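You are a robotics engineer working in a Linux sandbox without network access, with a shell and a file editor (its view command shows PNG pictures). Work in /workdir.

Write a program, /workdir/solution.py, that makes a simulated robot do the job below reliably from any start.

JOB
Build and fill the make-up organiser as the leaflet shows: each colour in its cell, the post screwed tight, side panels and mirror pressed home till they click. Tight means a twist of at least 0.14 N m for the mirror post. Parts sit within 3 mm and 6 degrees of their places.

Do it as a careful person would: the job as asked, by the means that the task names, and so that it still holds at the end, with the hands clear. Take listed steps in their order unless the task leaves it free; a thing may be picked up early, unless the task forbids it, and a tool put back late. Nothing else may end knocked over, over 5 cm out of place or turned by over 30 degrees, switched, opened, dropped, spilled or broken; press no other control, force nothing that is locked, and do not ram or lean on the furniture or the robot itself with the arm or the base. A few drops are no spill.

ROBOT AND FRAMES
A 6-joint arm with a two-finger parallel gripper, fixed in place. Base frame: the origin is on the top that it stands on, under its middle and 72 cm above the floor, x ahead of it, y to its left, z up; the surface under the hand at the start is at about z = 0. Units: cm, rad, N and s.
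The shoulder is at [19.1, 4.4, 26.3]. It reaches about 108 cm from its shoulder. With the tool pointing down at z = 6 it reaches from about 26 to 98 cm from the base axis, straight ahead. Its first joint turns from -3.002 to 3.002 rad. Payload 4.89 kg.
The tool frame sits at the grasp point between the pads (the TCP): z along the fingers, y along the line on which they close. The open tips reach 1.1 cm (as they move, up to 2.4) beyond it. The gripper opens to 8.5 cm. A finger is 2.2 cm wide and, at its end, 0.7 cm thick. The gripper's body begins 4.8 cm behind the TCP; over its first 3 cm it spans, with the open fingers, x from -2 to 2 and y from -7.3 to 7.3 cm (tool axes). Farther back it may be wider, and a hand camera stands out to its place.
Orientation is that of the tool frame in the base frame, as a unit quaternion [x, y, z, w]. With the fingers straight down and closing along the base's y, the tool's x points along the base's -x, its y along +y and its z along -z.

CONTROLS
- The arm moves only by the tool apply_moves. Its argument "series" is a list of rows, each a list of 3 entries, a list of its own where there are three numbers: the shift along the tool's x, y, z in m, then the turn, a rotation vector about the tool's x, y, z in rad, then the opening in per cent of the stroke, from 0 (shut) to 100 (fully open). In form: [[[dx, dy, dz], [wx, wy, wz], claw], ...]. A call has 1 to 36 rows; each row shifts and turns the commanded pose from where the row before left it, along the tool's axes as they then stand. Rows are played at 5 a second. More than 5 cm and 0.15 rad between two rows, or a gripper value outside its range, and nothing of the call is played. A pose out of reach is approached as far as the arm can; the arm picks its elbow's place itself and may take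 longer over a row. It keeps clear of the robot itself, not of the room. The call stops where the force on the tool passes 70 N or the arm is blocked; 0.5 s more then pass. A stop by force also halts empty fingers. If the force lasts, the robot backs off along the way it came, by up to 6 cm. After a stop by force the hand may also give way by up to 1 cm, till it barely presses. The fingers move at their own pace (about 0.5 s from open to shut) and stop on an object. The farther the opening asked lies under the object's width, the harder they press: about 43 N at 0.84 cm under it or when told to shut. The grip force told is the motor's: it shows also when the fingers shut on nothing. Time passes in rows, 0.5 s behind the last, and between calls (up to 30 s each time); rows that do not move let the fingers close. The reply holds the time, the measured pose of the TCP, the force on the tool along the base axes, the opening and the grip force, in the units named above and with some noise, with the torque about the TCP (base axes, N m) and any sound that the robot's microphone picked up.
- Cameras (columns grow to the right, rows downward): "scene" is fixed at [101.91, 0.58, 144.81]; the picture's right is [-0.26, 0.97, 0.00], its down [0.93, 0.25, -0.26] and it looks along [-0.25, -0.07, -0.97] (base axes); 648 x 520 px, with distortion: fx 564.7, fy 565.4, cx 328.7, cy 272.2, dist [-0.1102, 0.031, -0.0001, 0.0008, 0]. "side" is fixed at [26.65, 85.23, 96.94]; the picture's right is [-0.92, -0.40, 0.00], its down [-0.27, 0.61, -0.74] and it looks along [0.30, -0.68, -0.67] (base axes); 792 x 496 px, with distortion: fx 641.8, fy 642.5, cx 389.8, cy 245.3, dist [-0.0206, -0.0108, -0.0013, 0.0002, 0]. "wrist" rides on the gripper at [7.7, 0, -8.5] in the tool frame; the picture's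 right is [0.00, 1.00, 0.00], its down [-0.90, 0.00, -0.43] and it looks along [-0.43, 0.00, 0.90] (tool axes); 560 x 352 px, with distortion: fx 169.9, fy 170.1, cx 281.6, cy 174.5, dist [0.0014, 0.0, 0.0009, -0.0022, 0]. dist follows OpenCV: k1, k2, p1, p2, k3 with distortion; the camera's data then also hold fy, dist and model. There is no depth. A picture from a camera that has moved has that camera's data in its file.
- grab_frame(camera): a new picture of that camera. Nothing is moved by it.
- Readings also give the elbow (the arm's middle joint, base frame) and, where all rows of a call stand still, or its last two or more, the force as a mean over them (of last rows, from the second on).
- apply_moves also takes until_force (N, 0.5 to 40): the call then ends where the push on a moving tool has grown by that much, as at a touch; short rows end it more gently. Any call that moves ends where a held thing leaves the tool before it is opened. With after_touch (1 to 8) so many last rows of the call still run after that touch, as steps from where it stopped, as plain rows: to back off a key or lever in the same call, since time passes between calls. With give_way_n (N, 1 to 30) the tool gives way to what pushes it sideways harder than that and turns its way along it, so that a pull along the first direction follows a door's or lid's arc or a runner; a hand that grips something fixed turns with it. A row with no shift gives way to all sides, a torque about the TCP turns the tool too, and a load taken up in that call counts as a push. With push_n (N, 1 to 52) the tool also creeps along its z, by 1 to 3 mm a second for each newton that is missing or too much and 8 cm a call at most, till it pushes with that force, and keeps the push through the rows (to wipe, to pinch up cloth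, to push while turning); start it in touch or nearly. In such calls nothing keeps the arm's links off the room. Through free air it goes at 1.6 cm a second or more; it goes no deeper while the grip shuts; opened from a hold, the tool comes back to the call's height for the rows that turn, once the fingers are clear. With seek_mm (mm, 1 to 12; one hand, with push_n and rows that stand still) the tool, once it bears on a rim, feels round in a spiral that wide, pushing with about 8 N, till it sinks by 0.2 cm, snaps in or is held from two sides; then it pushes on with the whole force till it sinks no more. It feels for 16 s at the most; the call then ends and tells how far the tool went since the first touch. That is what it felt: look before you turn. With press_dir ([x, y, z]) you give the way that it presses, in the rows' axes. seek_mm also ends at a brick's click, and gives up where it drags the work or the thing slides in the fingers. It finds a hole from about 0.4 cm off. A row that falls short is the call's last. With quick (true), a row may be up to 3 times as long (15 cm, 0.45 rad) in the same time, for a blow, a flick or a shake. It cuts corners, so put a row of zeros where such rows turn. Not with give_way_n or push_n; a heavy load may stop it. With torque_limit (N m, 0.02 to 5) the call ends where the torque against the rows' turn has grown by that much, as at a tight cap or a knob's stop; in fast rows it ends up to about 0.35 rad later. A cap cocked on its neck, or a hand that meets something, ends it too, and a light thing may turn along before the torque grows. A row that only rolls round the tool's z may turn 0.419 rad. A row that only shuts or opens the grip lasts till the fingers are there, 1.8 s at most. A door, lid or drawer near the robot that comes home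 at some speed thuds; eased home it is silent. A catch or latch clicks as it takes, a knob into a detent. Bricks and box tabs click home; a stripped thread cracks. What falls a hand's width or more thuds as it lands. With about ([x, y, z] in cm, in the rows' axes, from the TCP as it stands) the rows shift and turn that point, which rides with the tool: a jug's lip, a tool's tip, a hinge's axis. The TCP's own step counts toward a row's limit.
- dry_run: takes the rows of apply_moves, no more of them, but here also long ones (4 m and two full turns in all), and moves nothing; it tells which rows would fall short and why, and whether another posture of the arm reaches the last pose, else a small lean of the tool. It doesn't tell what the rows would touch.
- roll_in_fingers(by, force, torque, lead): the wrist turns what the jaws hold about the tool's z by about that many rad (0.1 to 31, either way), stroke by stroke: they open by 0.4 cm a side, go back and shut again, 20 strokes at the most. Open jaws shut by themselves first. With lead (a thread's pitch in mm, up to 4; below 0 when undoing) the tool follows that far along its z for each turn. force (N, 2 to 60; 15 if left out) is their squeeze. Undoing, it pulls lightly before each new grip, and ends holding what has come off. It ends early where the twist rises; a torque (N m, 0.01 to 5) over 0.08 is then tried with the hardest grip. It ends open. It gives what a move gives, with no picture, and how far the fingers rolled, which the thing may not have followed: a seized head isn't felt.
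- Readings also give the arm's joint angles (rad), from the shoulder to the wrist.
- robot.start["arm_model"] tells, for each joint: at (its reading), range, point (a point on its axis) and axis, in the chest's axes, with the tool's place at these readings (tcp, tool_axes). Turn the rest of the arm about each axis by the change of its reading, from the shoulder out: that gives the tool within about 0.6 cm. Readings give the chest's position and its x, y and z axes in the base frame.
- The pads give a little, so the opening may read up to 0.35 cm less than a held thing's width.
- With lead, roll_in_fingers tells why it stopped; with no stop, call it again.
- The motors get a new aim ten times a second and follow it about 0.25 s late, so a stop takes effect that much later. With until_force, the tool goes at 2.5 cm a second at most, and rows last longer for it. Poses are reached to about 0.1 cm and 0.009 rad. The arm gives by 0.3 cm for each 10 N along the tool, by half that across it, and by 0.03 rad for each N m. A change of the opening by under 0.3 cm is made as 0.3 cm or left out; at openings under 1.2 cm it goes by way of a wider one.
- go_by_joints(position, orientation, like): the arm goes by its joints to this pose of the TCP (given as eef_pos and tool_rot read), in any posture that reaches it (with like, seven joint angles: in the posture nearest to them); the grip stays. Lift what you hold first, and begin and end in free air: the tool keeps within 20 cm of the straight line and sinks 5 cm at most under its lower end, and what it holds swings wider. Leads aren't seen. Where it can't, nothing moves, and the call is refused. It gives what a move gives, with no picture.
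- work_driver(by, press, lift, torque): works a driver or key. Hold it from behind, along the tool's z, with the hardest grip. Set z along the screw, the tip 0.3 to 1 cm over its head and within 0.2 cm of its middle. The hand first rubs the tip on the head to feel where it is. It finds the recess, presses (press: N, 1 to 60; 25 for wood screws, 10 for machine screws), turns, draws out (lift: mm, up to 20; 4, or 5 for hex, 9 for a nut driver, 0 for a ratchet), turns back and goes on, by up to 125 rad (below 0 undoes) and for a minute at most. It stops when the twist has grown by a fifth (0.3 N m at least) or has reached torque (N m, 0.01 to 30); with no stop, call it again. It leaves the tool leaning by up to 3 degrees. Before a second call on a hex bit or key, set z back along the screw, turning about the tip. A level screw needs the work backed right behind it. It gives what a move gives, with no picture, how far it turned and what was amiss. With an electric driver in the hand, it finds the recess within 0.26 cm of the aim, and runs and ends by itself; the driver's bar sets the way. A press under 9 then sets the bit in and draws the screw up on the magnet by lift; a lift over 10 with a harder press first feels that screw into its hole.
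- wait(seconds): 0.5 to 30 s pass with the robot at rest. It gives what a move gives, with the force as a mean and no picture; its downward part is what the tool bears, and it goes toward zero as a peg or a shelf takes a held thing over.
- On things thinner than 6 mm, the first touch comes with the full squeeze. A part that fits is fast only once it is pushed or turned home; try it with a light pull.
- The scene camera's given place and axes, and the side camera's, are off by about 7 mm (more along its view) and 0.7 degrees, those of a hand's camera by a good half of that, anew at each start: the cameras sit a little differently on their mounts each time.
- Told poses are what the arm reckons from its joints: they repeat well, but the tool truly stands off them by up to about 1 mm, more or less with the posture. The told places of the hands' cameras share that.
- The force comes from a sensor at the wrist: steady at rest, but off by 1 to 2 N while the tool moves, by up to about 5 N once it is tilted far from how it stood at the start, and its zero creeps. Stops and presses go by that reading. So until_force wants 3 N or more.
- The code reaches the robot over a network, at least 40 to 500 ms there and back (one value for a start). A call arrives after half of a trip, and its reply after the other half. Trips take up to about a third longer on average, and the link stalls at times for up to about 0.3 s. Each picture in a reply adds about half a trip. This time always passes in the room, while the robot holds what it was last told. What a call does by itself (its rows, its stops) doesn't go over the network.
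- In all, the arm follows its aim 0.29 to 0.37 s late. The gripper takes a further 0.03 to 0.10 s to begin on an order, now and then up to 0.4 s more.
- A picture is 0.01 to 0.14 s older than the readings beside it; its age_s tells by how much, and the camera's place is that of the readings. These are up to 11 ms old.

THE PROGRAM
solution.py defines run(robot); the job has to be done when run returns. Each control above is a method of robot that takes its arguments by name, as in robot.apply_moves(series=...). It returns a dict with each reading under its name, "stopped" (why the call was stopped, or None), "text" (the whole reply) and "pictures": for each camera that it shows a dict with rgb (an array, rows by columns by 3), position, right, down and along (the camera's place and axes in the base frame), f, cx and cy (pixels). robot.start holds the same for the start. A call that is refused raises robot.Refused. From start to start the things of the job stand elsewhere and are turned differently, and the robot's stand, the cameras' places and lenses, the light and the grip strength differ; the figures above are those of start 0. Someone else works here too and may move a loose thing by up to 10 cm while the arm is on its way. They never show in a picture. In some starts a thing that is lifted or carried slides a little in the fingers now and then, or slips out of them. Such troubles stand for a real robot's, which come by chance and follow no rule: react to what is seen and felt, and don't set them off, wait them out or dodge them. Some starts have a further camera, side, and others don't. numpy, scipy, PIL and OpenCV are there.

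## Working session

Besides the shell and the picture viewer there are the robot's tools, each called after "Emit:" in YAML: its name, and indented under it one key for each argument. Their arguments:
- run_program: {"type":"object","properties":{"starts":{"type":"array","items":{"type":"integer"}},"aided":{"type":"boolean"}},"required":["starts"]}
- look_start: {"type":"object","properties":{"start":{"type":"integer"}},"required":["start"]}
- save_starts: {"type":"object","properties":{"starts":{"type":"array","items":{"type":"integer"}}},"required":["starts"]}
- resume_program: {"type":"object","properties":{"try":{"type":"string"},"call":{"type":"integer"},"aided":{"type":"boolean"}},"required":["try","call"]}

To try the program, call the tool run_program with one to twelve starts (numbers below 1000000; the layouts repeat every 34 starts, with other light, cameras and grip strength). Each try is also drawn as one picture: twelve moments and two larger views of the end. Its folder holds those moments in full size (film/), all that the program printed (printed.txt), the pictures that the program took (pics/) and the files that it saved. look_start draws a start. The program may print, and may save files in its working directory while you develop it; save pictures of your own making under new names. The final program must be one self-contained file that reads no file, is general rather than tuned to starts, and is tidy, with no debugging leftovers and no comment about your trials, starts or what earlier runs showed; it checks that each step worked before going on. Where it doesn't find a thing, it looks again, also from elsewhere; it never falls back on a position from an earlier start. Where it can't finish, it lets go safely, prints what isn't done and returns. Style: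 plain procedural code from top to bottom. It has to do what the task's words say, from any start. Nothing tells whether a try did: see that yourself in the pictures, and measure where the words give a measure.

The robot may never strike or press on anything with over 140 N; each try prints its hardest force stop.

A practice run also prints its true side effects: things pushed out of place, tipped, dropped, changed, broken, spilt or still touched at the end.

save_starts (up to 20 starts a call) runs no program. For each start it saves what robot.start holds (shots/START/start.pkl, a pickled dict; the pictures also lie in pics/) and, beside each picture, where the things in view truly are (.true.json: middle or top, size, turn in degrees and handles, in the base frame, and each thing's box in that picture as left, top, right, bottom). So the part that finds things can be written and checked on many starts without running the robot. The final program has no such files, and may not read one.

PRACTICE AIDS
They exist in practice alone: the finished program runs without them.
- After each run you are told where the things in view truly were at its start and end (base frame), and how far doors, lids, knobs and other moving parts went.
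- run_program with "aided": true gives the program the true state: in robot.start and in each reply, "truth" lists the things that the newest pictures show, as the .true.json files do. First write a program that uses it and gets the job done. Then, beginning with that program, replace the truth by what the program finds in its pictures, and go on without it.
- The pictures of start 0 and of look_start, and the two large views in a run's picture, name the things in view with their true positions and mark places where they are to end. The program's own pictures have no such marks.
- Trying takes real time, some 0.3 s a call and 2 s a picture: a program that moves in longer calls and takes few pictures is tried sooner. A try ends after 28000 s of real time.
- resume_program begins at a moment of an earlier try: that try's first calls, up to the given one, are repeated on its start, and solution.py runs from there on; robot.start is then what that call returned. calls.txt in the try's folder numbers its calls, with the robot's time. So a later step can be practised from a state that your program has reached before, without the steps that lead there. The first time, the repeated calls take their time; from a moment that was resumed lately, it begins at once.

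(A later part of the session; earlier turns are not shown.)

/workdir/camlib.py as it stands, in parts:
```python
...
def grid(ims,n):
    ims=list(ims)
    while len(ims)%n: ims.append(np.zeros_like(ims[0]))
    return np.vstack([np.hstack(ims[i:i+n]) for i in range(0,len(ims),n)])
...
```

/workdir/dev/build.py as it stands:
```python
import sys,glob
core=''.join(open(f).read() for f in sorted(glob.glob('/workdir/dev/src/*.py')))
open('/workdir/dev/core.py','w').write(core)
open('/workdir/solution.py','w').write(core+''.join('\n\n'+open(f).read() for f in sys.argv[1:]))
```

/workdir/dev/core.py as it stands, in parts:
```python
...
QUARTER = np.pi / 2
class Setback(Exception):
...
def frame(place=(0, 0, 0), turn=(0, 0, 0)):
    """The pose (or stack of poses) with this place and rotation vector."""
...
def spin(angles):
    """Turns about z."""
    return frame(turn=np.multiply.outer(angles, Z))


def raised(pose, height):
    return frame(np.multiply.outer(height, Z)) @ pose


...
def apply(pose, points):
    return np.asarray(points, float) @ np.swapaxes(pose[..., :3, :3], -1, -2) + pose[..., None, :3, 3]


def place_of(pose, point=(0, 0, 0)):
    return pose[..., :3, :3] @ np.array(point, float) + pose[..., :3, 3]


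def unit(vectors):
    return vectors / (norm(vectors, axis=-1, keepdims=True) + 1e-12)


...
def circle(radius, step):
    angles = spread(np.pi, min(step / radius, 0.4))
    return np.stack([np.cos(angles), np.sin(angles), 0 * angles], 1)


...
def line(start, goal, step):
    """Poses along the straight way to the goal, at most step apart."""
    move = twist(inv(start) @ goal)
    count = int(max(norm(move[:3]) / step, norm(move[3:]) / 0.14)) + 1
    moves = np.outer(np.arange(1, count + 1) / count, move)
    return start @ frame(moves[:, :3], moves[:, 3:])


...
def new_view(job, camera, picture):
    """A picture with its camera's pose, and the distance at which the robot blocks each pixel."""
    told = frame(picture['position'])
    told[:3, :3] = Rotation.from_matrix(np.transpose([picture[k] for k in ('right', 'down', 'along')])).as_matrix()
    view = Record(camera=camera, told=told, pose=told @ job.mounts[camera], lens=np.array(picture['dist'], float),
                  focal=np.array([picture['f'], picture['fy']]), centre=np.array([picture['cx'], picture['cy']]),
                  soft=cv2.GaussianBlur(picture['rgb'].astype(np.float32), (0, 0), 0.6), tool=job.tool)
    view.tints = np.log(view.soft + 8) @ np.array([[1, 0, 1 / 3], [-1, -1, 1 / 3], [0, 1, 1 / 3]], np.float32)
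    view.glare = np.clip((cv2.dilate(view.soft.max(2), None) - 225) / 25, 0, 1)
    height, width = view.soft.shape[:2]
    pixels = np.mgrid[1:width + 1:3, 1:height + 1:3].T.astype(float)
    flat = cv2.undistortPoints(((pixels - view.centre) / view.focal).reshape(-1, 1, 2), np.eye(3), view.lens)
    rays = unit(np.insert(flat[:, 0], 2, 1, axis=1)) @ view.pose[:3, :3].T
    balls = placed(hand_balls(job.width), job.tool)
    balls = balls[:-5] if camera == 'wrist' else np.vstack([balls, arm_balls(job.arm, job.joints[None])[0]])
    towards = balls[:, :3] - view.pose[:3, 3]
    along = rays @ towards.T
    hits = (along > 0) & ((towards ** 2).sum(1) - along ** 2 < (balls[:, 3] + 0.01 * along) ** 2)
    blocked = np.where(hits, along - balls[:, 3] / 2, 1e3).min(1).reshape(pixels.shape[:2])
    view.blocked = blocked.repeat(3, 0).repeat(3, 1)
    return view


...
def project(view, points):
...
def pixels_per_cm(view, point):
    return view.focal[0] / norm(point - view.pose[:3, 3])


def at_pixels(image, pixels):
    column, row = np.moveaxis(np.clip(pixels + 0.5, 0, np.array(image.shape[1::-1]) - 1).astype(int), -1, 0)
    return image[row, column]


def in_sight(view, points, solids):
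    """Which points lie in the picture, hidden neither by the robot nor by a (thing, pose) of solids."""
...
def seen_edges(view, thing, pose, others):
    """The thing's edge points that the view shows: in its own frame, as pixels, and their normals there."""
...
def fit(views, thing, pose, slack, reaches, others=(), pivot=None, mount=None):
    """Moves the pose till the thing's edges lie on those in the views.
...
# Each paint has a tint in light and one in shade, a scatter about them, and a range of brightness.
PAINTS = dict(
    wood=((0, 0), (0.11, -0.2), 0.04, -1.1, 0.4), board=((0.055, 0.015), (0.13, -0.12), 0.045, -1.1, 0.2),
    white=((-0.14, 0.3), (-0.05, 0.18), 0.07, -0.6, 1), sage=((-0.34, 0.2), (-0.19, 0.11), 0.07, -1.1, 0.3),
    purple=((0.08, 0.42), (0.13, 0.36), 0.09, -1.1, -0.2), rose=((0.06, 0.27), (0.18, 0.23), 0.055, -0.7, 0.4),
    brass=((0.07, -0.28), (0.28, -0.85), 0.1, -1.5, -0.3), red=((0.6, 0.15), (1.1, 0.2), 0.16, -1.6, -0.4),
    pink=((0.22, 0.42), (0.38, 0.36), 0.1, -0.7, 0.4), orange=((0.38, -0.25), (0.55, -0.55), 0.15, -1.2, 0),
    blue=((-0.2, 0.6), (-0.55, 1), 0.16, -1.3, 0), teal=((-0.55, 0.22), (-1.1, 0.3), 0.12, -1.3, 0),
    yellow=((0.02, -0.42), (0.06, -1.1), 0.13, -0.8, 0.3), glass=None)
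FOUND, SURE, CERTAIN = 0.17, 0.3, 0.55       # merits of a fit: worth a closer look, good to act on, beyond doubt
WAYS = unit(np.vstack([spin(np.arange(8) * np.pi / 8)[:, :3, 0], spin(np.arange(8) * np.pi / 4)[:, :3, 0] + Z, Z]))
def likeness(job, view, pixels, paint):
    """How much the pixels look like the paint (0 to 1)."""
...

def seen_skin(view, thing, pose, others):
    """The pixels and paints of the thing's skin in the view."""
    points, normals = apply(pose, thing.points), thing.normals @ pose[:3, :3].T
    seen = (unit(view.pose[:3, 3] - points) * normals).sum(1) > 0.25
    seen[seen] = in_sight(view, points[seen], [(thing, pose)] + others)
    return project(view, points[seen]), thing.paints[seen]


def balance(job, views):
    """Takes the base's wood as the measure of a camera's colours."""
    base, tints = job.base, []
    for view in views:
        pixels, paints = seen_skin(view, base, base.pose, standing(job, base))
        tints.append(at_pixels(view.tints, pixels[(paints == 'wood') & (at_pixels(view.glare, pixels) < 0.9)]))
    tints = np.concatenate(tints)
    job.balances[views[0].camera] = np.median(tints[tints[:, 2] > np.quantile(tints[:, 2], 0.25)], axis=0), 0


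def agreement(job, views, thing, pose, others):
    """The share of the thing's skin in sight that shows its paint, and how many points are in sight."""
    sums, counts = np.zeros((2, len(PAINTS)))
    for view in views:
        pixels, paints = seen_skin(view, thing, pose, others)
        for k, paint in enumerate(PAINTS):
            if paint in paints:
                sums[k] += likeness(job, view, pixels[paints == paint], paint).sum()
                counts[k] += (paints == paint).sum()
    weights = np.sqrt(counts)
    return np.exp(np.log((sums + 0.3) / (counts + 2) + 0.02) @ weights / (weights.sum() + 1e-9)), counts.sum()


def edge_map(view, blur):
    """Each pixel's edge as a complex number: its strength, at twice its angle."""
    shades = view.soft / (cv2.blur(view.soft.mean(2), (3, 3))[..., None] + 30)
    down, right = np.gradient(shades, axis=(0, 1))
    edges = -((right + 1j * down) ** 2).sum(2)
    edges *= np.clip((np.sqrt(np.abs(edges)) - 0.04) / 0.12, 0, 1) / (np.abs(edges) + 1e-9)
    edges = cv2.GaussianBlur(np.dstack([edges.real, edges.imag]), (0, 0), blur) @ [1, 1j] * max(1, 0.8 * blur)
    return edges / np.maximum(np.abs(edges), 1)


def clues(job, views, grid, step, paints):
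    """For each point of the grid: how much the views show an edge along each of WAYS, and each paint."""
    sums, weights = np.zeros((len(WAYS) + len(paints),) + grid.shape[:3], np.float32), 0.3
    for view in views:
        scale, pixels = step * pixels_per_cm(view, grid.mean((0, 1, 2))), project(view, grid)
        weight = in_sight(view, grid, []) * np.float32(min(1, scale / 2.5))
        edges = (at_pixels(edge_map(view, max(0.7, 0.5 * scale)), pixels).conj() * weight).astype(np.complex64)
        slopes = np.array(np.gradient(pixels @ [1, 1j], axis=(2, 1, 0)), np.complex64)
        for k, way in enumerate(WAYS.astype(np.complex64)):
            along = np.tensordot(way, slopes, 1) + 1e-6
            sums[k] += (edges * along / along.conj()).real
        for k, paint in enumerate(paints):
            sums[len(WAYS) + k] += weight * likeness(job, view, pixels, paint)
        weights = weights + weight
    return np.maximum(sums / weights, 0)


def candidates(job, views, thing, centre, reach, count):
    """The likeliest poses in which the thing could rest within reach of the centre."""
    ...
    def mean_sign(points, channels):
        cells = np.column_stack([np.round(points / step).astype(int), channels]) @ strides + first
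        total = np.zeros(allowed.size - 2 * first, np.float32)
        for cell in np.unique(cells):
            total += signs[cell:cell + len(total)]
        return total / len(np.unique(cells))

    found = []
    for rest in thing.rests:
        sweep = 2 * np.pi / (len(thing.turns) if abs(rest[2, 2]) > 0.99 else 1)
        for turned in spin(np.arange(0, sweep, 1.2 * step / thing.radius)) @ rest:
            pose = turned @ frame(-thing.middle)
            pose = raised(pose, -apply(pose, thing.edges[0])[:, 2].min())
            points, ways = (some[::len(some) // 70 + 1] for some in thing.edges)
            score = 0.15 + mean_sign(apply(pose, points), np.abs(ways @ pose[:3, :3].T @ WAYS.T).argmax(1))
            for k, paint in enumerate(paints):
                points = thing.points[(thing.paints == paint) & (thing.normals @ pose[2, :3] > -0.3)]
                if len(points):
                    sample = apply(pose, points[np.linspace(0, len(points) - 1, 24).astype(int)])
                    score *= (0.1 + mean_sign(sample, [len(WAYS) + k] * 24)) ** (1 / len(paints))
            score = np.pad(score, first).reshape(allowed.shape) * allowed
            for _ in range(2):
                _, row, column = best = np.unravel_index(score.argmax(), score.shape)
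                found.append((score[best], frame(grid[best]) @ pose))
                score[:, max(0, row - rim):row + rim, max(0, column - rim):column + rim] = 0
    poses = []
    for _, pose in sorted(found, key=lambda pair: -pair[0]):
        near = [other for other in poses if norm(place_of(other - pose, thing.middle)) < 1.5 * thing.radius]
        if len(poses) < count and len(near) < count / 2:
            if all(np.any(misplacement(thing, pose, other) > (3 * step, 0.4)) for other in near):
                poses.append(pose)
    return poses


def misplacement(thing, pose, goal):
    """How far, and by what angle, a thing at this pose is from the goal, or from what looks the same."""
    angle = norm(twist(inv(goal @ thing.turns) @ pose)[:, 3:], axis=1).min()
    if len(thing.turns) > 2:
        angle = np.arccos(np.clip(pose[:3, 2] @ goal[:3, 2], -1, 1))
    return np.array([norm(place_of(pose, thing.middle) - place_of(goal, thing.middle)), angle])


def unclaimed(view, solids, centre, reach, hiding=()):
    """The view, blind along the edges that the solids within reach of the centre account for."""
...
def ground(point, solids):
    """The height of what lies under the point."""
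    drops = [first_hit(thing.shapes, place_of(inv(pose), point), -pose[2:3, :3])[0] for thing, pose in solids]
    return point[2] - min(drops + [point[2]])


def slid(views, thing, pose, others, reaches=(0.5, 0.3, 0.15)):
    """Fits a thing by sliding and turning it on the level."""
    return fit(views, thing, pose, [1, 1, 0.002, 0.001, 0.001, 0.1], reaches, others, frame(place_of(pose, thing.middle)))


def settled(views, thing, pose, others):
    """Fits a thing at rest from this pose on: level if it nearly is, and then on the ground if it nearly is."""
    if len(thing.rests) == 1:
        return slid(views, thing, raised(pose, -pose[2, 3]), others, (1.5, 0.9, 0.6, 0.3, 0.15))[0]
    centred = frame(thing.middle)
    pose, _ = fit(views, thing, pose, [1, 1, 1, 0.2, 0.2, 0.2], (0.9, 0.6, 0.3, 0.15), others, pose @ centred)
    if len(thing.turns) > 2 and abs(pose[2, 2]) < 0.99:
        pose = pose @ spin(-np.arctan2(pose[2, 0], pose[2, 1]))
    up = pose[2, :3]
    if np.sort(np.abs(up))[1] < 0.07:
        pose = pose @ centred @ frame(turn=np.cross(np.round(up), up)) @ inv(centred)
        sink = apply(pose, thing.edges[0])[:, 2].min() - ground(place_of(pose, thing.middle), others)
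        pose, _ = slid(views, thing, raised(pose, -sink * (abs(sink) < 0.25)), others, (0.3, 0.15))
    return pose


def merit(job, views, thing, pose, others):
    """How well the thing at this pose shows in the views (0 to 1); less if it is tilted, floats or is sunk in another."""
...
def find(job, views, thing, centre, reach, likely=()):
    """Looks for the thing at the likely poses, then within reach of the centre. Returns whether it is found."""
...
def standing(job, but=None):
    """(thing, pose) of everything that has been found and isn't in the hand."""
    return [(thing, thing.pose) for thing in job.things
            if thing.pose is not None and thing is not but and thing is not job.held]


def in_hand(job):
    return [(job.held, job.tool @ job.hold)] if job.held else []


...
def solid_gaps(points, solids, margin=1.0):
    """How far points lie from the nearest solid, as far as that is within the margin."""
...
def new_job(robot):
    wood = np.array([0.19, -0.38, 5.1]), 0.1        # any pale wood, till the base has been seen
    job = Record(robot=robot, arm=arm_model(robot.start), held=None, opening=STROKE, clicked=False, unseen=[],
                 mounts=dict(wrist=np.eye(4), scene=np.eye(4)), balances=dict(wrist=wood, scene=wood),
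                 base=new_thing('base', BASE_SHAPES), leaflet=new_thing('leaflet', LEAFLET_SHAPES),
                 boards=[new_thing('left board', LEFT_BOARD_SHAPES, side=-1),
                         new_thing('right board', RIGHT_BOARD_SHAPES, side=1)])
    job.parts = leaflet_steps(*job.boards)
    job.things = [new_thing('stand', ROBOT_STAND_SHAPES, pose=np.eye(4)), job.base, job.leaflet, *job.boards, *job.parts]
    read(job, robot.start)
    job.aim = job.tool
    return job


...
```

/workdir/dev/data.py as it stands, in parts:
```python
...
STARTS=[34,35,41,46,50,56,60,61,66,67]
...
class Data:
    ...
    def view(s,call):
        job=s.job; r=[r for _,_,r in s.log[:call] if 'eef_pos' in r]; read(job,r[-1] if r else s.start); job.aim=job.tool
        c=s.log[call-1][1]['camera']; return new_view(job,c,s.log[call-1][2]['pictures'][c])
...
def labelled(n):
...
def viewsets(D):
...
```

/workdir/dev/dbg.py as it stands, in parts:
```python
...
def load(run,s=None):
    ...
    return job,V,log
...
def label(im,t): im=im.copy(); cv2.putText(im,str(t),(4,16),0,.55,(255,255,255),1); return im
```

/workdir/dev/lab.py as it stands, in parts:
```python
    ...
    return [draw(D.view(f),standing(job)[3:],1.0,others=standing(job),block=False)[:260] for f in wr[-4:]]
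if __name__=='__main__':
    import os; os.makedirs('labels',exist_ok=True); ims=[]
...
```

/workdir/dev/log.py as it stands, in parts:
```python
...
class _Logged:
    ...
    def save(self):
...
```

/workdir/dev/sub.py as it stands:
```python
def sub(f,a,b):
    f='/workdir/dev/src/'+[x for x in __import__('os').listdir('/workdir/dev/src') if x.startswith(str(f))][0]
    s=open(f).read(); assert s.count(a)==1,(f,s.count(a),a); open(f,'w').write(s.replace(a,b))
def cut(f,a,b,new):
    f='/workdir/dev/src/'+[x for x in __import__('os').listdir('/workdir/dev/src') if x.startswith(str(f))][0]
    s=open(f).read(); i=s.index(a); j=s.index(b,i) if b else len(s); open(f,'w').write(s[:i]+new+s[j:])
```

```bash
cd /workdir/dev; cat > e3.py <<'EOF'
from dbg import *
T=pickle.load(open('/tmp/tint.pkl','rb')); ims=[]
for a in ('white','sage','rose','brass','wood','red','pink','orange','blue','teal','yellow'):
    t=np.concatenate([x[1] for x in T[a]]); g=np.concatenate([x[2] for x in T[a]]); t=t[::max(1,len(t)//6000)]
    light,shade,sc,dk,br=PAINTS[a]; im=np.full((260,400,3),30,np.uint8)
    P=lambda u,v:(int(200+u*140),int(130-v*100))
    for u,v,w in t: cv2.circle(im,P(u,v),0,tuple(int(c) for c in cv2.applyColorMap(np.uint8([[np.clip((w+2.4)/3.2*255,0,255)]]),cv2.COLORMAP_JET)[0,0][::-1]),-1)
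    cv2.line(im,P(*light),P(*shade),(255,255,255),1); cv2.circle(im,P(*light),int(sc*120),(255,255,255),1); cv2.circle(im,P(0,0),2,(255,0,255),-1)
    ims.append(label(im,'%s %s [%s %s]'%(a,np.quantile(t[:,2],[.03,.15,.5,.97]).round(1),dk,br)))
save('/tmp/a.png',grid(ims,4))
EOF
python e3.py
```

```text
(no output)
```

View /tmp/a.png

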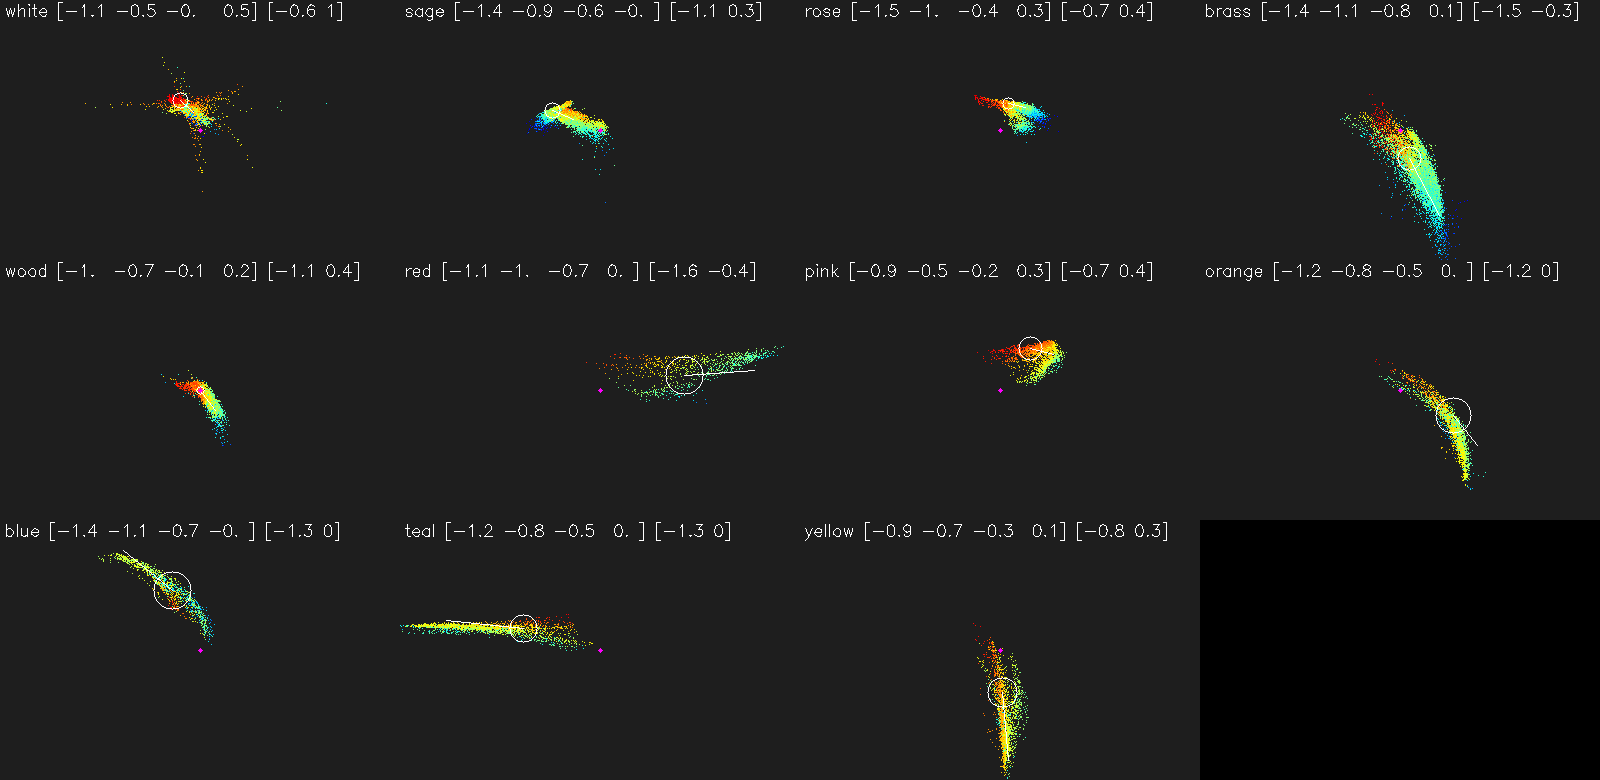

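```bash
cd /workdir/dev; python - <<'EOF'
from sub import *
cut(45,"PAINTS = dict(","FOUND, SURE",'''PAINTS = dict(
    wood=((0, 0), (0.13, -0.28), 0.04, -1.1, 0.4), board=((0.055, 0.015), (0.13, -0.12), 0.045, -1.1, 0.2),
    white=((-0.14, 0.3), (-0.02, 0.15), 0.07, -1, 1), sage=((-0.36, 0.18), (-0.13, 0.08), 0.07, -1.4, 0.3),
    purple=((0.08, 0.42), (0.13, 0.36), 0.09, -1.1, -0.2), rose=((0.05, 0.27), (0.26, 0.15), 0.06, -1.3, 0.4),
    brass=((0.07, -0.28), (0.28, -0.85), 0.1, -1.5, -0.2), red=((0.55, 0.2), (1.15, 0.3), 0.16, -1.6, -0.3),
    pink=((0.22, 0.42), (0.38, 0.32), 0.1, -0.8, 0.4), orange=((0.38, -0.22), (0.5, -0.75), 0.13, -1.2, 0),
    blue=((-0.1, 0.5), (-0.55, 0.95), 0.15, -1.4, 0), teal=((-0.55, 0.22), (-1.3, 0.25), 0.12, -1.3, 0),
    yellow=((0.02, -0.42), (0.06, -1.15), 0.13, -0.9, 0.3), glass=None)
''')
EOF
python build.py; cat > e4.py <<'EOF'
# the search without hints, in the labelled scenes
from data import *
import collections, multiprocessing as mp
def one(n):
    D=labelled(n); job=D.job; cache={}; out=[]
    for kind,name,fs in viewsets(D):
        if sys.argv[1:] and not any(a in name for a in sys.argv[1:]): continue
        if 'bottle' in name and D.true[name][2,2]>.99 and (n+len(name))%3: continue
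        V=[cache.setdefault(f,None) or cache.__setitem__(f,D.view(f)) or cache[f] for f in fs]; p=D.T[name]; true=D.true[name]
        for k,q in D.true.items(): D.T[k].pose=q
        if kind=='survey':
            order=[x for x in sorted(job.parts,key=lambda part: not len(part.seats))]
            for x in order[order.index(p):]: x.pose=None
            centre,reach=place_of(job.layout,30*p.board.side*X),26
        else: centre,reach=place_of(true,p.middle)+(1.3,-.8,0),8
        p.pose=None; o=standing(job,p)
        if agreement(job,V,p,true,o)[1]<10: continue
        t=time.time(); find(job,V,p,centre,reach); t=time.time()-t
        twins=[q for k,q in D.true.items() if k.split()[-1]==name.split()[-1] and k.split()[-2:]==name.split()[-2:]]
        e=(9,9) if p.pose is None else min((tuple(misplacement(p,p.pose,q)) for q in twins))
        out.append((n,kind,name,p.merit,merit(job,V,p,settled(V,p,true,o),o),e,t))
    return out
if __name__=='__main__':
    with mp.Pool(2) as P: R=sum(P.map(one,STARTS),[])
    for n,kind,name,m,mt,e,t in R:
        if e[0]>.45 or e[1]>.15: print(n,kind,name,'got %.2f true %.2f err %.1f %.2f'%(m,mt,*e))
    for s in (True,False):
        r=[x for x in R if (x[1]=='survey')==s]; ok=[x for x in r if x[5][0]<=.45 and x[5][1]<=.15]
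        print('survey' if s else 'close',len(ok),'/',len(r),'merits',np.quantile([x[3] for x in ok],[0,.05,.5]).round(2),'time %.1f'%np.mean([x[6] for x in r]))
EOF
export OMP_NUM_THREADS=1 OPENBLAS_NUM_THREADS=1; time python e4.py
```

```text
34 survey long divider got 0.34 true 0.72 err 0.9 0.42
34 survey left short divider got 0.11 true 0.41 err 9.0 9.00
34 survey right short divider got 0.11 true 0.55 err 9.0 9.00
34 survey left side panel got 0.37 true 0.57 err 9.6 1.97
34 survey right side panel got 0.37 true 0.48 err 9.6 1.97
34 survey drawer got 0.35 true 0.52 err 0.1 0.17
34 survey brush cup got 0.48 true 0.74 err 1.2 0.26
34 locate long divider got 0.22 true 0.69 err 0.4 0.31
34 take left short divider got 0.07 true 0.58 err 9.0 9.00
34 take left side panel got 0.29 true 0.48 err 9.2 2.16
34 take ring dish got 0.20 true 0.51 err 1.5 2.70
34 locate mirror got 0.24 true 0.50 err 0.6 0.01
35 survey long divider got 0.20 true 0.76 err 19.1 0.17
35 survey left short divider got 0.25 true 0.46 err 18.1 1.57
35 survey right short divider got 0.25 true 0.56 err 18.1 1.57
35 survey left side panel got 0.47 true 0.64 err 10.5 1.62
35 survey right side panel got 0.47 true 0.51 err 10.5 1.62
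35 survey brush cup got 0.54 true 0.57 err 0.1 3.13
35 survey mirror got 0.16 true 0.55 err 9.0 9.00
35 odd brush cup got 0.70 true 0.70 err 0.0 3.13
35 locate long divider got 0.24 true 0.78 err 1.3 2.83
35 take long divider got 0.08 true 0.69 err 9.0 9.00
35 take left short divider got 0.06 true 0.47 err 9.0 9.00
35 take left side panel got 0.24 true 0.64 err 10.0 1.71
35 take brush cup got 0.22 true 0.54 err 3.3 2.94
35 take ring dish got 0.23 true 0.57 err 0.5 1.18
35 locate mirror got 0.40 true 0.33 err 0.2 0.18
41 survey long divider got 0.29 true 0.18 err 1.0 0.43
41 survey left short divider got 0.30 true 0.35 err 9.3 1.82
41 survey right short divider got 0.30 true 0.49 err 9.3 1.82
41 survey left side panel got 0.19 true 0.58 err 19.0 1.57
41 survey right side panel got 0.19 true 0.39 err 19.0 1.57
41 survey drawer got 0.09 true 0.27 err 9.0 9.00
41 locate long divider got 0.20 true 0.76 err 0.5 0.30
41 take long divider got 0.06 true 0.63 err 9.0 9.00
41 take left short divider got 0.09 true 0.57 err 9.0 9.00
41 take left side panel got 0.22 true 0.50 err 8.8 0.38
41 take brush cup got 0.47 true 0.73 err 0.7 0.22
41 take ring dish got 0.21 true 0.66 err 2.1 2.95
41 locate mirror got 0.14 true 0.39 err 9.0 9.00
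46 survey long divider got 0.49 true 0.81 err 0.6 2.71
46 survey left short divider got 0.13 true 0.33 err 9.0 9.00
46 survey right short divider got 0.13 true 0.52 err 9.0 9.00
46 survey left side panel got 0.43 true 0.49 err 11.6 1.61
46 survey right side panel got 0.43 true 0.39 err 11.6 1.61
46 locate long divider got 0.23 true 0.75 err 0.6 0.31
46 take left short divider got 0.08 true 0.50 err 9.0 9.00
46 take left side panel got 0.19 true 0.40 err 7.4 1.75
46 take brush cup got 0.53 true 0.43 err 0.1 3.14
50 survey long divider got 0.12 true 0.60 err 9.0 9.00
50 survey left short divider got 0.14 true 0.44 err 9.0 9.00
50 survey right short divider got 0.14 true 0.49 err 9.0 9.00
50 survey left side panel got 0.34 true 0.64 err 12.4 1.70
50 survey right side panel got 0.34 true 0.53 err 12.4 1.70
50 survey top panel got 0.46 true 0.57 err 0.2 0.19
50 take long divider got 0.08 true 0.69 err 9.0 9.00
50 take left short divider got 0.08 true 0.55 err 9.0 9.00
50 take left side panel got 0.22 true 0.47 err 9.2 1.04
50 locate mirror got 0.38 true 0.37 err 0.0 3.14
56 survey long divider got 0.34 true 0.43 err 18.5 0.24
56 survey left short divider got 0.13 true 0.36 err 9.0 9.00
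56 survey right short divider got 0.13 true 0.26 err 9.0 9.00
56 survey left side panel got 0.25 true 0.65 err 15.1 1.76
56 survey right side panel got 0.25 true 0.50 err 15.1 1.76
56 survey mirror got 0.14 true 0.44 err 9.0 9.00
56 odd blue bottle got 0.20 true 0.56 err 2.4 1.61
56 locate long divider got 0.29 true 0.72 err 1.0 0.00
56 take long divider got 0.08 true 0.69 err 9.0 9.00
56 take left short divider got 0.09 true 0.44 err 9.0 9.00
56 locate top panel got 0.17 true 0.44 err 7.1 2.41
60 survey long divider got 0.36 true 0.75 err 0.5 2.77
60 survey left short divider got 0.18 true 0.26 err 13.7 2.77
60 survey right short divider got 0.18 true 0.51 err 13.7 2.77
60 survey left side panel got 0.19 true 0.53 err 15.8 0.37
60 survey right side panel got 0.19 true 0.41 err 15.8 0.37
60 survey drawer got 0.15 true 0.46 err 9.0 9.00
60 odd teal bottle got 0.20 true 0.47 err 2.9 1.41
60 locate long divider got 0.26 true 0.68 err 1.0 3.14
60 take long divider got 0.05 true 0.64 err 9.0 9.00
60 take left short divider got 0.08 true 0.48 err 9.0 9.00
60 take left side panel got 0.21 true 0.42 err 9.1 1.64
60 locate mirror got 0.15 true 0.32 err 9.0 9.00
61 survey long divider got 0.19 true 0.25 err 18.3 1.08
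61 survey left short divider got 0.17 true 0.38 err 14.7 2.37
61 survey right short divider got 0.17 true 0.09 err 14.7 2.37
61 survey left side panel got 0.28 true 0.52 err 9.8 1.16
61 survey right side panel got 0.28 true 0.43 err 9.8 1.16
61 survey top panel got 0.56 true 0.60 err 0.3 2.91
61 survey drawer got 0.31 true 0.51 err 0.7 3.14
61 locate long divider got 0.06 true 0.76 err 9.0 9.00
61 take long divider got 0.09 true 0.64 err 9.0 9.00
61 take left short divider got 0.09 true 0.19 err 9.0 9.00
61 take left side panel got 0.19 true 0.49 err 9.5 1.40
61 locate top panel got 0.74 true 0.73 err 0.2 0.16
61 take top panel got 0.59 true 0.59 err 0.2 0.17
61 take ring dish got 0.30 true 0.58 err 0.2 0.20
61 locate mirror got 0.15 true 0.24 err 9.0 9.00
66 survey long divider got 0.13 true 0.65 err 9.0 9.00
66 survey left short divider got 0.13 true 0.45 err 9.0 9.00
66 survey right short divider got 0.13 true 0.51 err 9.0 9.00
66 survey left side panel got 0.38 true 0.57 err 11.2 1.70
66 survey right side panel got 0.38 true 0.52 err 11.2 1.70
66 survey mirror got 0.15 true 0.50 err 9.0 9.00
66 locate long divider got 0.23 true 0.75 err 1.1 0.01
66 take long divider got 0.06 true 0.78 err 9.0 9.00
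66 take left short divider got 0.09 true 0.50 err 9.0 9.00
66 take left side panel got 0.21 true 0.50 err 10.4 1.67
66 take drawer got 0.24 true 0.21 err 0.6 3.14
67 survey long divider got 0.17 true 0.72 err 30.2 1.57
67 survey left short divider got 0.15 true 0.43 err 9.0 9.00
67 survey right short divider got 0.15 true 0.11 err 9.0 9.00
67 survey left side panel got 0.35 true 0.44 err 15.3 1.52
67 survey right side panel got 0.35 true 0.37 err 15.3 1.52
67 survey top panel got 0.33 true 0.48 err 25.3 2.95
67 survey orange bottle got 0.32 true 0.61 err 1.3 1.16
67 odd orange bottle got 0.18 true 0.65 err 2.9 1.54
67 locate long divider got 0.11 true 0.57 err 9.0 9.00
67 take long divider got 0.08 true 0.76 err 9.0 9.00
67 take left short divider got 0.09 true 0.54 err 9.0 9.00
67 take left side panel got 0.19 true 0.46 err 11.5 1.45
67 locate top panel got 0.15 true 0.68 err 9.0 9.00
67 take top panel got 0.74 true 0.74 err 0.5 0.02
67 take drawer got 0.27 true 0.34 err 6.8 2.71
survey 80 / 143 merits [0.39 0.42 0.59] time 2.4
close 75 / 135 merits [0.26 0.4  0.59] time 1.0
real	5m3.860s
user	8m20.240s
sys	0m6.756s
```

```bash
cd /workdir/dev; cat > e5.py <<'EOF'
from data import *
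import multiprocessing as mp
CASES='34:survey:drawer 34:survey:brush 34:take:ring 34:locate:mirror 35:survey:mirror 35:take:brush 35:take:ring 41:survey:drawer 41:take:brush 41:take:ring 41:locate:mirror 56:odd:blue 56:locate:top 60:survey:drawer 60:odd:teal 60:locate:mirror 61:survey:top 61:survey:drawer 66:survey:mirror 67:survey:top 67:odd:orange 67:locate:top 67:take:drawer'.split()
def setup(c):
    n,kind,nm=c.split(':'); D=labelled(int(n)); job=D.job
    kind,name,fs=[x for x in viewsets(D) if x[0]==kind and x[1].startswith(nm) and (nm!='mirror' or x[1]=='mirror')][0]
    V=[D.view(f) for f in fs]; p=D.T[name]; true=D.true[name]
    if kind=='survey':
        order=[x for x in sorted(job.parts,key=lambda part: not len(part.seats))]
        for x in order[order.index(p):]: x.pose=None
        centre,reach=place_of(job.layout,30*p.board.side*X),26
    else: centre,reach=place_of(true,p.middle)+(1.3,-.8,0),8
    p.pose=None
    return job,V,p,true,centre,reach
def one(c):
    job,V,p,true,centre,reach=setup(c); o=standing(job,p)
    bare=[unclaimed(v,o,centre,1.4*reach) for v in V]; C=candidates(job,bare,p,centre,reach,40)
    e=np.array([misplacement(p,q,true) for q in C]); k=np.argsort(e[:,0]+2*e[:,1])[:3]
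    return c+' '+' | '.join('#%d %.1f/%.2f -> %s'%(i,*e[i],misplacement(p,settled(V,p,C[i],o),true).round(2)) for i in k)+' near ranks %s'%np.where(e[:,0]<2.5)[0][:3]
if __name__=='__main__':
    with mp.Pool(2) as P: print('\n'.join(P.map(one,CASES)))
EOF
export OMP_NUM_THREADS=1 OPENBLAS_NUM_THREADS=1; time python e5.py
```

```text
34:survey:drawer #0 0.4/0.20 -> [0.15 0.17] | #39 1.0/0.67 -> [0.39 0.63] | #20 0.4/2.98 -> [0.56 3.03] near ranks [ 0 20 24]
34:survey:brush #0 0.5/0.00 -> [0.71 0.  ] | #15 1.1/0.52 -> [0.62 0.24] | #7 1.2/0.52 -> [0.76 0.35] near ranks [0 1 2]
34:take:ring #1 0.3/0.00 -> [0.44 0.12] | #3 0.3/0.52 -> [1.24 0.37] | #5 0.4/0.52 -> [0.59 0.78] near ranks [0 1 2]
34:locate:mirror #0 0.5/0.04 -> [0.6  0.01] | #15 0.8/0.38 -> [0.91 0.34] | #12 3.1/0.58 -> [3.03 0.63] near ranks [0 1 2]
35:survey:mirror #5 0.8/0.13 -> [0.17 0.04] | #24 1.8/0.66 -> [1.81 0.66] | #9 1.6/1.58 -> [1.49 1.57] near ranks [ 5  9 17]
35:take:brush #16 2.8/0.08 -> [3.31 0.01] | #7 2.6/0.54 -> [3.15 0.18] | #11 2.8/0.60 -> [2.46 0.58] near ranks [5 6 8]
35:take:ring #0 0.3/0.00 -> [1.2  0.19] | #11 0.3/0.52 -> [1.37 0.21] | #5 0.3/0.52 -> [1.15 0.23] near ranks [0 1 2]
41:survey:drawer #14 28.5/0.63 -> [28.53  0.7 ] | #32 29.2/0.54 -> [29.46  0.52] | #23 28.1/1.14 -> [28.17  1.13] near ranks []
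41:take:brush #0 0.9/0.25 -> [0.73 0.22] | #8 1.1/0.29 -> [0.09 0.02] | #7 1.3/0.36 -> [0.03 0.01] near ranks [0 1 2]
41:take:ring #1 0.4/0.00 -> [0.74 0.25] | #9 0.4/0.52 -> [0.56 0.33] | #2 0.5/0.52 -> [0.89 0.3 ] near ranks [0 1 2]
41:locate:mirror #5 0.9/0.04 -> [0.16 0.13] | #9 1.3/0.38 -> [1.82 0.27] | #6 1.1/1.57 -> [0.99 1.28] near ranks [0 1 2]
56:odd:blue #18 0.8/0.58 -> [0.3  0.12] | #12 1.6/1.14 -> [1.78 1.24] | #17 2.3/1.19 -> [2.27 1.27] near ranks [ 1 11 12]
56:locate:top #11 2.3/0.32 -> [2.28 0.31] | #12 1.7/0.72 -> [2.01 0.71] | #16 2.6/0.38 -> [2.43 0.39] near ranks [11 12 22]
60:survey:drawer #25 0.3/0.20 -> [0.07 0.03] | #22 31.5/1.24 -> [31.52  1.22] | #29 31.4/1.53 -> [31.2   1.44] near ranks [25]
60:odd:teal #5 0.4/0.14 -> [0.03 0.03] | #12 0.4/0.60 -> [0.57 0.62] | #18 1.7/0.55 -> [0.12 0.12] near ranks [1 4 5]
60:locate:mirror #7 0.9/0.04 -> [0.18 0.19] | #8 1.3/0.17 -> [1.64 0.21] | #17 1.6/0.64 -> [1.02 0.61] near ranks [0 1 2]
61:survey:top #0 0.3/0.23 -> [0.2  0.15] | #33 0.3/0.49 -> [0.2  0.43] | #1 0.4/0.44 -> [0.24 0.29] near ranks [0 1 2]
61:survey:drawer #0 0.5/0.02 -> [0.51 0.  ] | #8 1.0/0.52 -> [1.14 0.48] | #24 1.2/0.52 -> [0.46 0.29] near ranks [0 1 8]
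66:survey:mirror #12 1.2/0.05 -> [0.06 0.03] | #20 1.6/0.55 -> [1.63 0.52] | #5 3.9/0.71 -> [4.22 0.7 ] near ranks [11 12 17]
67:survey:top #39 0.3/0.20 -> [0.44 0.03] | #38 0.5/0.51 -> [0.23 0.45] | #32 16.4/1.42 -> [16.58  1.52] near ranks [38 39]
67:odd:orange #12 1.5/0.18 -> [0.96 0.33] | #17 0.8/0.57 -> [1.01 0.36] | #7 2.2/1.32 -> [2.47 1.34] near ranks [ 6  7 12]
67:locate:top #6 0.3/0.23 -> [0.14 0.23] | #8 1.2/0.38 -> [1.32 0.34] | #1 1.5/0.49 -> [1.33 0.5 ] near ranks [1 2 6]
67:take:drawer #0 0.4/0.03 -> [0.42 0.  ] | #2 0.8/0.52 -> [0.29 0.34] | #14 1.0/0.91 -> [1.15 1.04] near ranks [0 1 2]
real	0m25.238s
user	0m46.508s
sys	0m1.559s
```

```bash
cd /workdir/dev; cp -r src src_v1; python - <<'EOF'
from sub import *
cut(45,"def seen_skin","def edge_map",'''def seen_skin(view, thing, pose, others):
    """The points of the thing's skin that the view shows, in its own frame, and their paints."""
    points, normals = apply(pose, thing.points), thing.normals @ pose[:3, :3].T
    seen = (unit(view.pose[:3, 3] - points) * normals).sum(1) > 0.25
    seen[seen] = in_sight(view, points[seen], [(thing, pose)] + others)
    return thing.points[seen], thing.paints[seen]


def balance(job, views):
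    """Takes the base's wood as the measure of a camera's colours."""
    base, tints = job.base, []
    for view in views:
        points, paints = seen_skin(view, base, base.pose, standing(job, base))
        pixels = project(view, apply(base.pose, points[paints == 'wood']))
        tints.append(at_pixels(view.tints, pixels[at_pixels(view.glare, pixels) < 0.9]))
    tints = np.concatenate(tints)
    job.balances[views[0].camera] = np.median(tints[tints[:, 2] > np.quantile(tints[:, 2], 0.25)], axis=0), 0


def thinned(points, most):
    return points[np.linspace(0, len(points) - 1, min(most, len(points))).astype(int)]


def agreement(job, views, skins, poses, most=200):
    """The share of the skin in each view that shows its paint, for a pose or a stack of them."""
    logs = weights = 0
    for paint in set(np.concatenate([paints for _, paints in skins])):
        total = count = 0
        for view, (points, paints) in zip(views, skins):
            own = points[paints == paint]
            if len(own):
                total += len(own) * likeness(job, view, project(view, apply(poses, thinned(own, most))), paint).mean(-1)
                count += len(own)
        logs, weights = logs + np.log((total + 0.3) / (count + 2) + 0.02) * count ** 0.5, weights + count ** 0.5
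    return np.exp(logs / weights) if weights else 0.0


''')
cut(45,"def edge_map","def clues",'''def edge_map(view, blur):
    """Each pixel's edge as a complex number: its strength, at twice its angle."""
    blur = 0.7 * 1.5 ** round(max(0, np.log(blur / 0.7) / np.log(1.5)))
    if blur not in view.edges:
        shades = view.soft / (cv2.blur(view.soft.mean(2), (3, 3))[..., None] + 30)
        down, right = np.gradient(shades, axis=(0, 1))
        edges = -((right + 1j * down) ** 2).sum(2)
        edges *= np.clip((np.sqrt(np.abs(edges)) - 0.04) / 0.12, 0, 1) / (np.abs(edges) + 1e-9)
        edges = cv2.GaussianBlur(np.dstack([edges.real, edges.imag]), (0, 0), blur) @ [1, 1j] * max(1, 0.8 * blur)
        view.edges[blur] = (edges / np.maximum(np.abs(edges), 1)).astype(np.complex64)
    return view.edges[blur]


''')
sub(45,"edge_map(view, max(0.7, 0.5 * scale))","edge_map(view, 0.5 * scale)")
sub(40,"(0, 0), 0.6), tool=job.tool)","(0, 0), 0.6), edges={})")
sub(45,"points, ways = (some[::len(some) // 70 + 1] for some in thing.edges)","points, ways = (thinned(some, 70) for some in thing.edges)")
sub(45,'''                points = thing.points[(thing.paints == paint) & (thing.normals @ pose[2, :3] > -0.3)]
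                if len(points):
                    sample = apply(pose, points[np.linspace(0, len(points) - 1, 24).astype(int)])
                    score *= (0.1 + mean_sign(sample, [len(WAYS) + k] * 24)) ** (1 / len(paints))
''','''                points = thinned(thing.points[(thing.paints == paint) & (thing.normals @ pose[2, :3] > -0.3)], 24)
                if len(points):
                    score *= (0.1 + mean_sign(apply(pose, points), [len(WAYS) + k] * len(points))) ** (1 / len(paints))
''')
sub(45,"for _ in range(2):\n                _, row","for _ in range(4):\n                _, row")
sub(45,"len(near) < count / 2","len(near) < 6")
cut(45,"def settled",None,'''def rest_gap(thing, poses, others, most):
    """How far the thing floats over what is around it; negative as far as it is sunk into another."""
    points = apply(poses, thinned(thing.edges[0], most))
    return np.minimum(solid_gaps(points, others, 2), np.maximum(points[..., 2], 0)).min(-1)


def shaken(job, views, thing, pose, others, spreads):
    """Tries poses all about this one, by each spread in turn, and closes in on those that show and rest best."""
    for spread in spreads:
        pivot = frame(place_of(pose, thing.middle))
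        edges = [[thinned(some, 70) for some in seen_edges(view, thing, pose, others)] for view in views]
        skins = [seen_skin(view, thing, pose, others) for view in views]
        steps = job.dice.normal(size=(150, 6)) * spread / np.repeat([1, 0.8 * thing.radius], 3)
        for _ in range(3):
            trials = pivot @ frame(steps[:, :3], steps[:, 3:]) @ inv(pivot) @ pose
            score = np.ones(len(trials))
            for view, (points, _, normals) in zip(views, edges):
                signs = at_pixels(edge_map(view, 0.3 * spread * pixels_per_cm(view, pivot[:3, 3])),
                                  project(view, apply(trials, points)))
                score += np.maximum(-(signs.conj() * (normals @ [1, 1j]) ** 2).real, 0).sum(1)
            score *= np.sqrt(agreement(job, views, skins, trials, 25))
            score /= 1 + 0.3 * np.maximum(np.abs(rest_gap(thing, trials, others, 40)) - 0.15, 0)
            best = steps[np.argsort(score)[-15:]]
            steps = best.mean(0) + job.dice.normal(size=(150, 15)) @ (best - best.mean(0)) * 0.3
        pose = pivot @ frame(*np.split(best.mean(0), 2)) @ inv(pivot) @ pose
    return pose


def levelled(thing, pose, others):
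    """The thing turned about its middle onto its nearest face or side, and set on what is under it."""
    if len(thing.turns) > 2 and abs(pose[2, 2]) < 0.99:
        pose = pose @ spin(-np.arctan2(pose[2, 0], pose[2, 1]))
    up = pose[2, :3]
    axis = np.cross(np.round(up / np.abs(up).max() * 0.5001), up)
    pose = pose @ frame(thing.middle, unit(axis) * np.arcsin(min(norm(axis), 1))) @ frame(-thing.middle)
    return raised(pose, ground(place_of(pose, thing.middle), others) - apply(pose, thing.edges[0])[:, 2].min())


def settled(views, thing, pose, others):
    """Fits a thing closely from this pose on: level and on the ground if it nearly is."""
    pose, _ = fit(views, thing, pose, [1, 1, 1, 0.2, 0.2, 0.2], (0.2, 0.15, 0.15), others, pose @ frame(thing.middle))
    level = levelled(thing, pose, others)
    return slid(views, thing, level, others, (0.2, 0.15))[0] if np.all(misplacement(thing, pose, level) < (0.25, 0.08)) else pose


def merit(job, views, thing, pose, others):
    """How well the thing at this pose shows in the views (0 to 1); less if it is tilted, floats or is sunk in another."""
    worth = agreement(job, views, [seen_skin(view, thing, pose, others) for view in views], pose)
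    worth = min(worth, 0.45 + 0.5 * worth) * (1 if pose[2, 2] > 0.99 else 0.85)
    worth /= 1 + 2 * max(abs(rest_gap(thing, pose, others, 400)) - 0.2, 0)
    worth *= max(0, 1 - 2 * np.mean(solid_gaps(apply(pose, thing.points - 0.15 * thing.normals), others) < 0))
    if worth < FOUND:
        return worth / 2
    bare = [unclaimed(view, others, place_of(pose, thing.middle), thing.radius, [(thing, pose)]) for view in views]
    return worth * fit(bare, thing, pose, np.full(6, 1e-4), [0], others)[1]


def look_alikes(thing, pose):
    """The thing turned over or round on the spot."""
    turns = [2 * X] + ([] if len(thing.turns) > 1 else [2 * Y, 2 * Z] + [Z, -Z] * bool(thing.half[1] > thing.half[0]))
    centre = thing.points.mean(0)
    return pose @ frame(centre, QUARTER * np.array(turns)) @ frame(-centre)


def find(job, views, thing, centre, reach, likely=()):
    """Looks for the thing at the likely poses, then within reach of the centre. Returns whether it is found."""
    others, found = standing(job, thing) + in_hand(job), []

    def weigh(pose):
        worth = merit(job, views, thing, pose, others)
        length = sum(len(seen_edges(view, thing, pose, others)[0]) for view in views)
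        as_before = any(misplacement(thing, pose, other)[1] < 0.1 for other in likely)
        found.append(Record(pose=pose, merit=worth, rank=worth * length ** 0.4 * (1.15 if as_before else 1)))

    def best(count):
        return sorted(found, key=lambda trial: -trial.rank)[:count]

    def refine(pose, spreads):
        weigh(settled(views, thing, shaken(job, views, thing, pose, others, spreads), others))

    flat = len(thing.rests) == 1
    for pose in likely:
        weigh(slid(views, thing, pose, others)[0])
        if not flat:
            refine(pose, (0.5, 0.25))
    if not found or best(1)[0].merit < CERTAIN:
        bare = [unclaimed(view, others, centre, 1.4 * reach) for view in views]
        for k, pose in enumerate(candidates(job, bare, thing, centre, reach, 10 if flat else 30)):
            if k > 2 and best(1)[0].merit > CERTAIN:
                break
            if flat:
                weigh(slid(views, thing, raised(pose, -pose[2, 3]), others, (1.5, 0.9, 0.6, 0.3, 0.15))[0])
            else:
                refine(pose, (0.8, 0.35))
    if not flat:
        for trial in best(3):
            refine(trial.pose, (0.5, 0.25))
        pose = best(1)[0].pose
        for other in [levelled(thing, pose, others), *look_alikes(thing, pose)]:
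            refine(other, (0.5, 0.25))
    thing.merit = best(1)[0].merit
    if thing.merit > FOUND:
        thing.pose = best(1)[0].pose
    return thing.merit > FOUND
''')
sub(55,"clicked=False, unseen=[],","clicked=False, unseen=[],\n                 dice=np.random.default_rng(0),")
EOF
python build.py; cat > e6.py <<'EOF'
from e5 import *
def one(c):
    job,V,p,true,centre,reach=setup(c); o=standing(job,p); t=time.time(); find(job,V,p,centre,reach); t=time.time()-t
    e=(9,9) if p.pose is None else misplacement(p,p.pose,true)
    return '%s %.2f/%.2f e %.1f/%.2f %.0fs%s'%(c,p.merit,merit(job,V,p,settled(V,p,true,o),o),*e,t,' BAD' if e[0]>.45 or e[1]>.15 else '')
if __name__=='__main__':
    with mp.Pool(2) as P: print('\n'.join(P.map(one,sys.argv[1:] or CASES,1)))
EOF
export OMP_NUM_THREADS=1 OPENBLAS_NUM_THREADS=1; time python e6.py
```

```text
34:survey:drawer 0.44/0.45 e 0.2/0.02 7s
34:survey:brush 0.71/0.71 e 0.2/0.00 3s
34:take:ring 0.51/0.51 e 0.1/0.00 3s
34:locate:mirror 0.52/0.50 e 0.0/0.01 6s
35:survey:mirror 0.55/0.56 e 0.2/0.04 5s
35:take:brush 0.24/0.54 e 3.4/0.86 4s BAD
35:take:ring 0.56/0.57 e 0.1/0.00 1s
41:survey:drawer 0.30/0.40 e 0.3/0.01 8s
41:take:brush 0.63/0.63 e 0.1/0.02 1s
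41:take:ring 0.67/0.66 e 0.1/0.00 1s
41:locate:mirror 0.44/0.42 e 0.2/0.01 5s
56:odd:blue 0.21/0.54 e 2.3/1.61 4s BAD
56:locate:top 0.40/0.39 e 5.9/0.72 3s BAD
60:survey:drawer 0.39/0.40 e 0.1/0.03 8s
60:odd:teal 0.47/0.46 e 0.0/0.03 4s
60:locate:mirror 0.32/0.34 e 1.5/3.14 5s BAD
61:survey:top 0.51/0.42 e 0.1/0.18 6s BAD
61:survey:drawer 0.51/0.51 e 0.2/0.00 8s
66:survey:mirror 0.25/0.51 e 0.7/0.05 9s BAD
67:survey:top 0.41/0.41 e 0.0/0.03 6s
67:odd:orange 0.23/0.63 e 3.0/1.64 3s BAD
67:locate:top 0.50/0.54 e 0.6/0.05 3s BAD
67:take:drawer 0.34/0.34 e 0.1/0.00 6s
real	1m3.677s
user	2m2.488s
sys	0m1.186s
```

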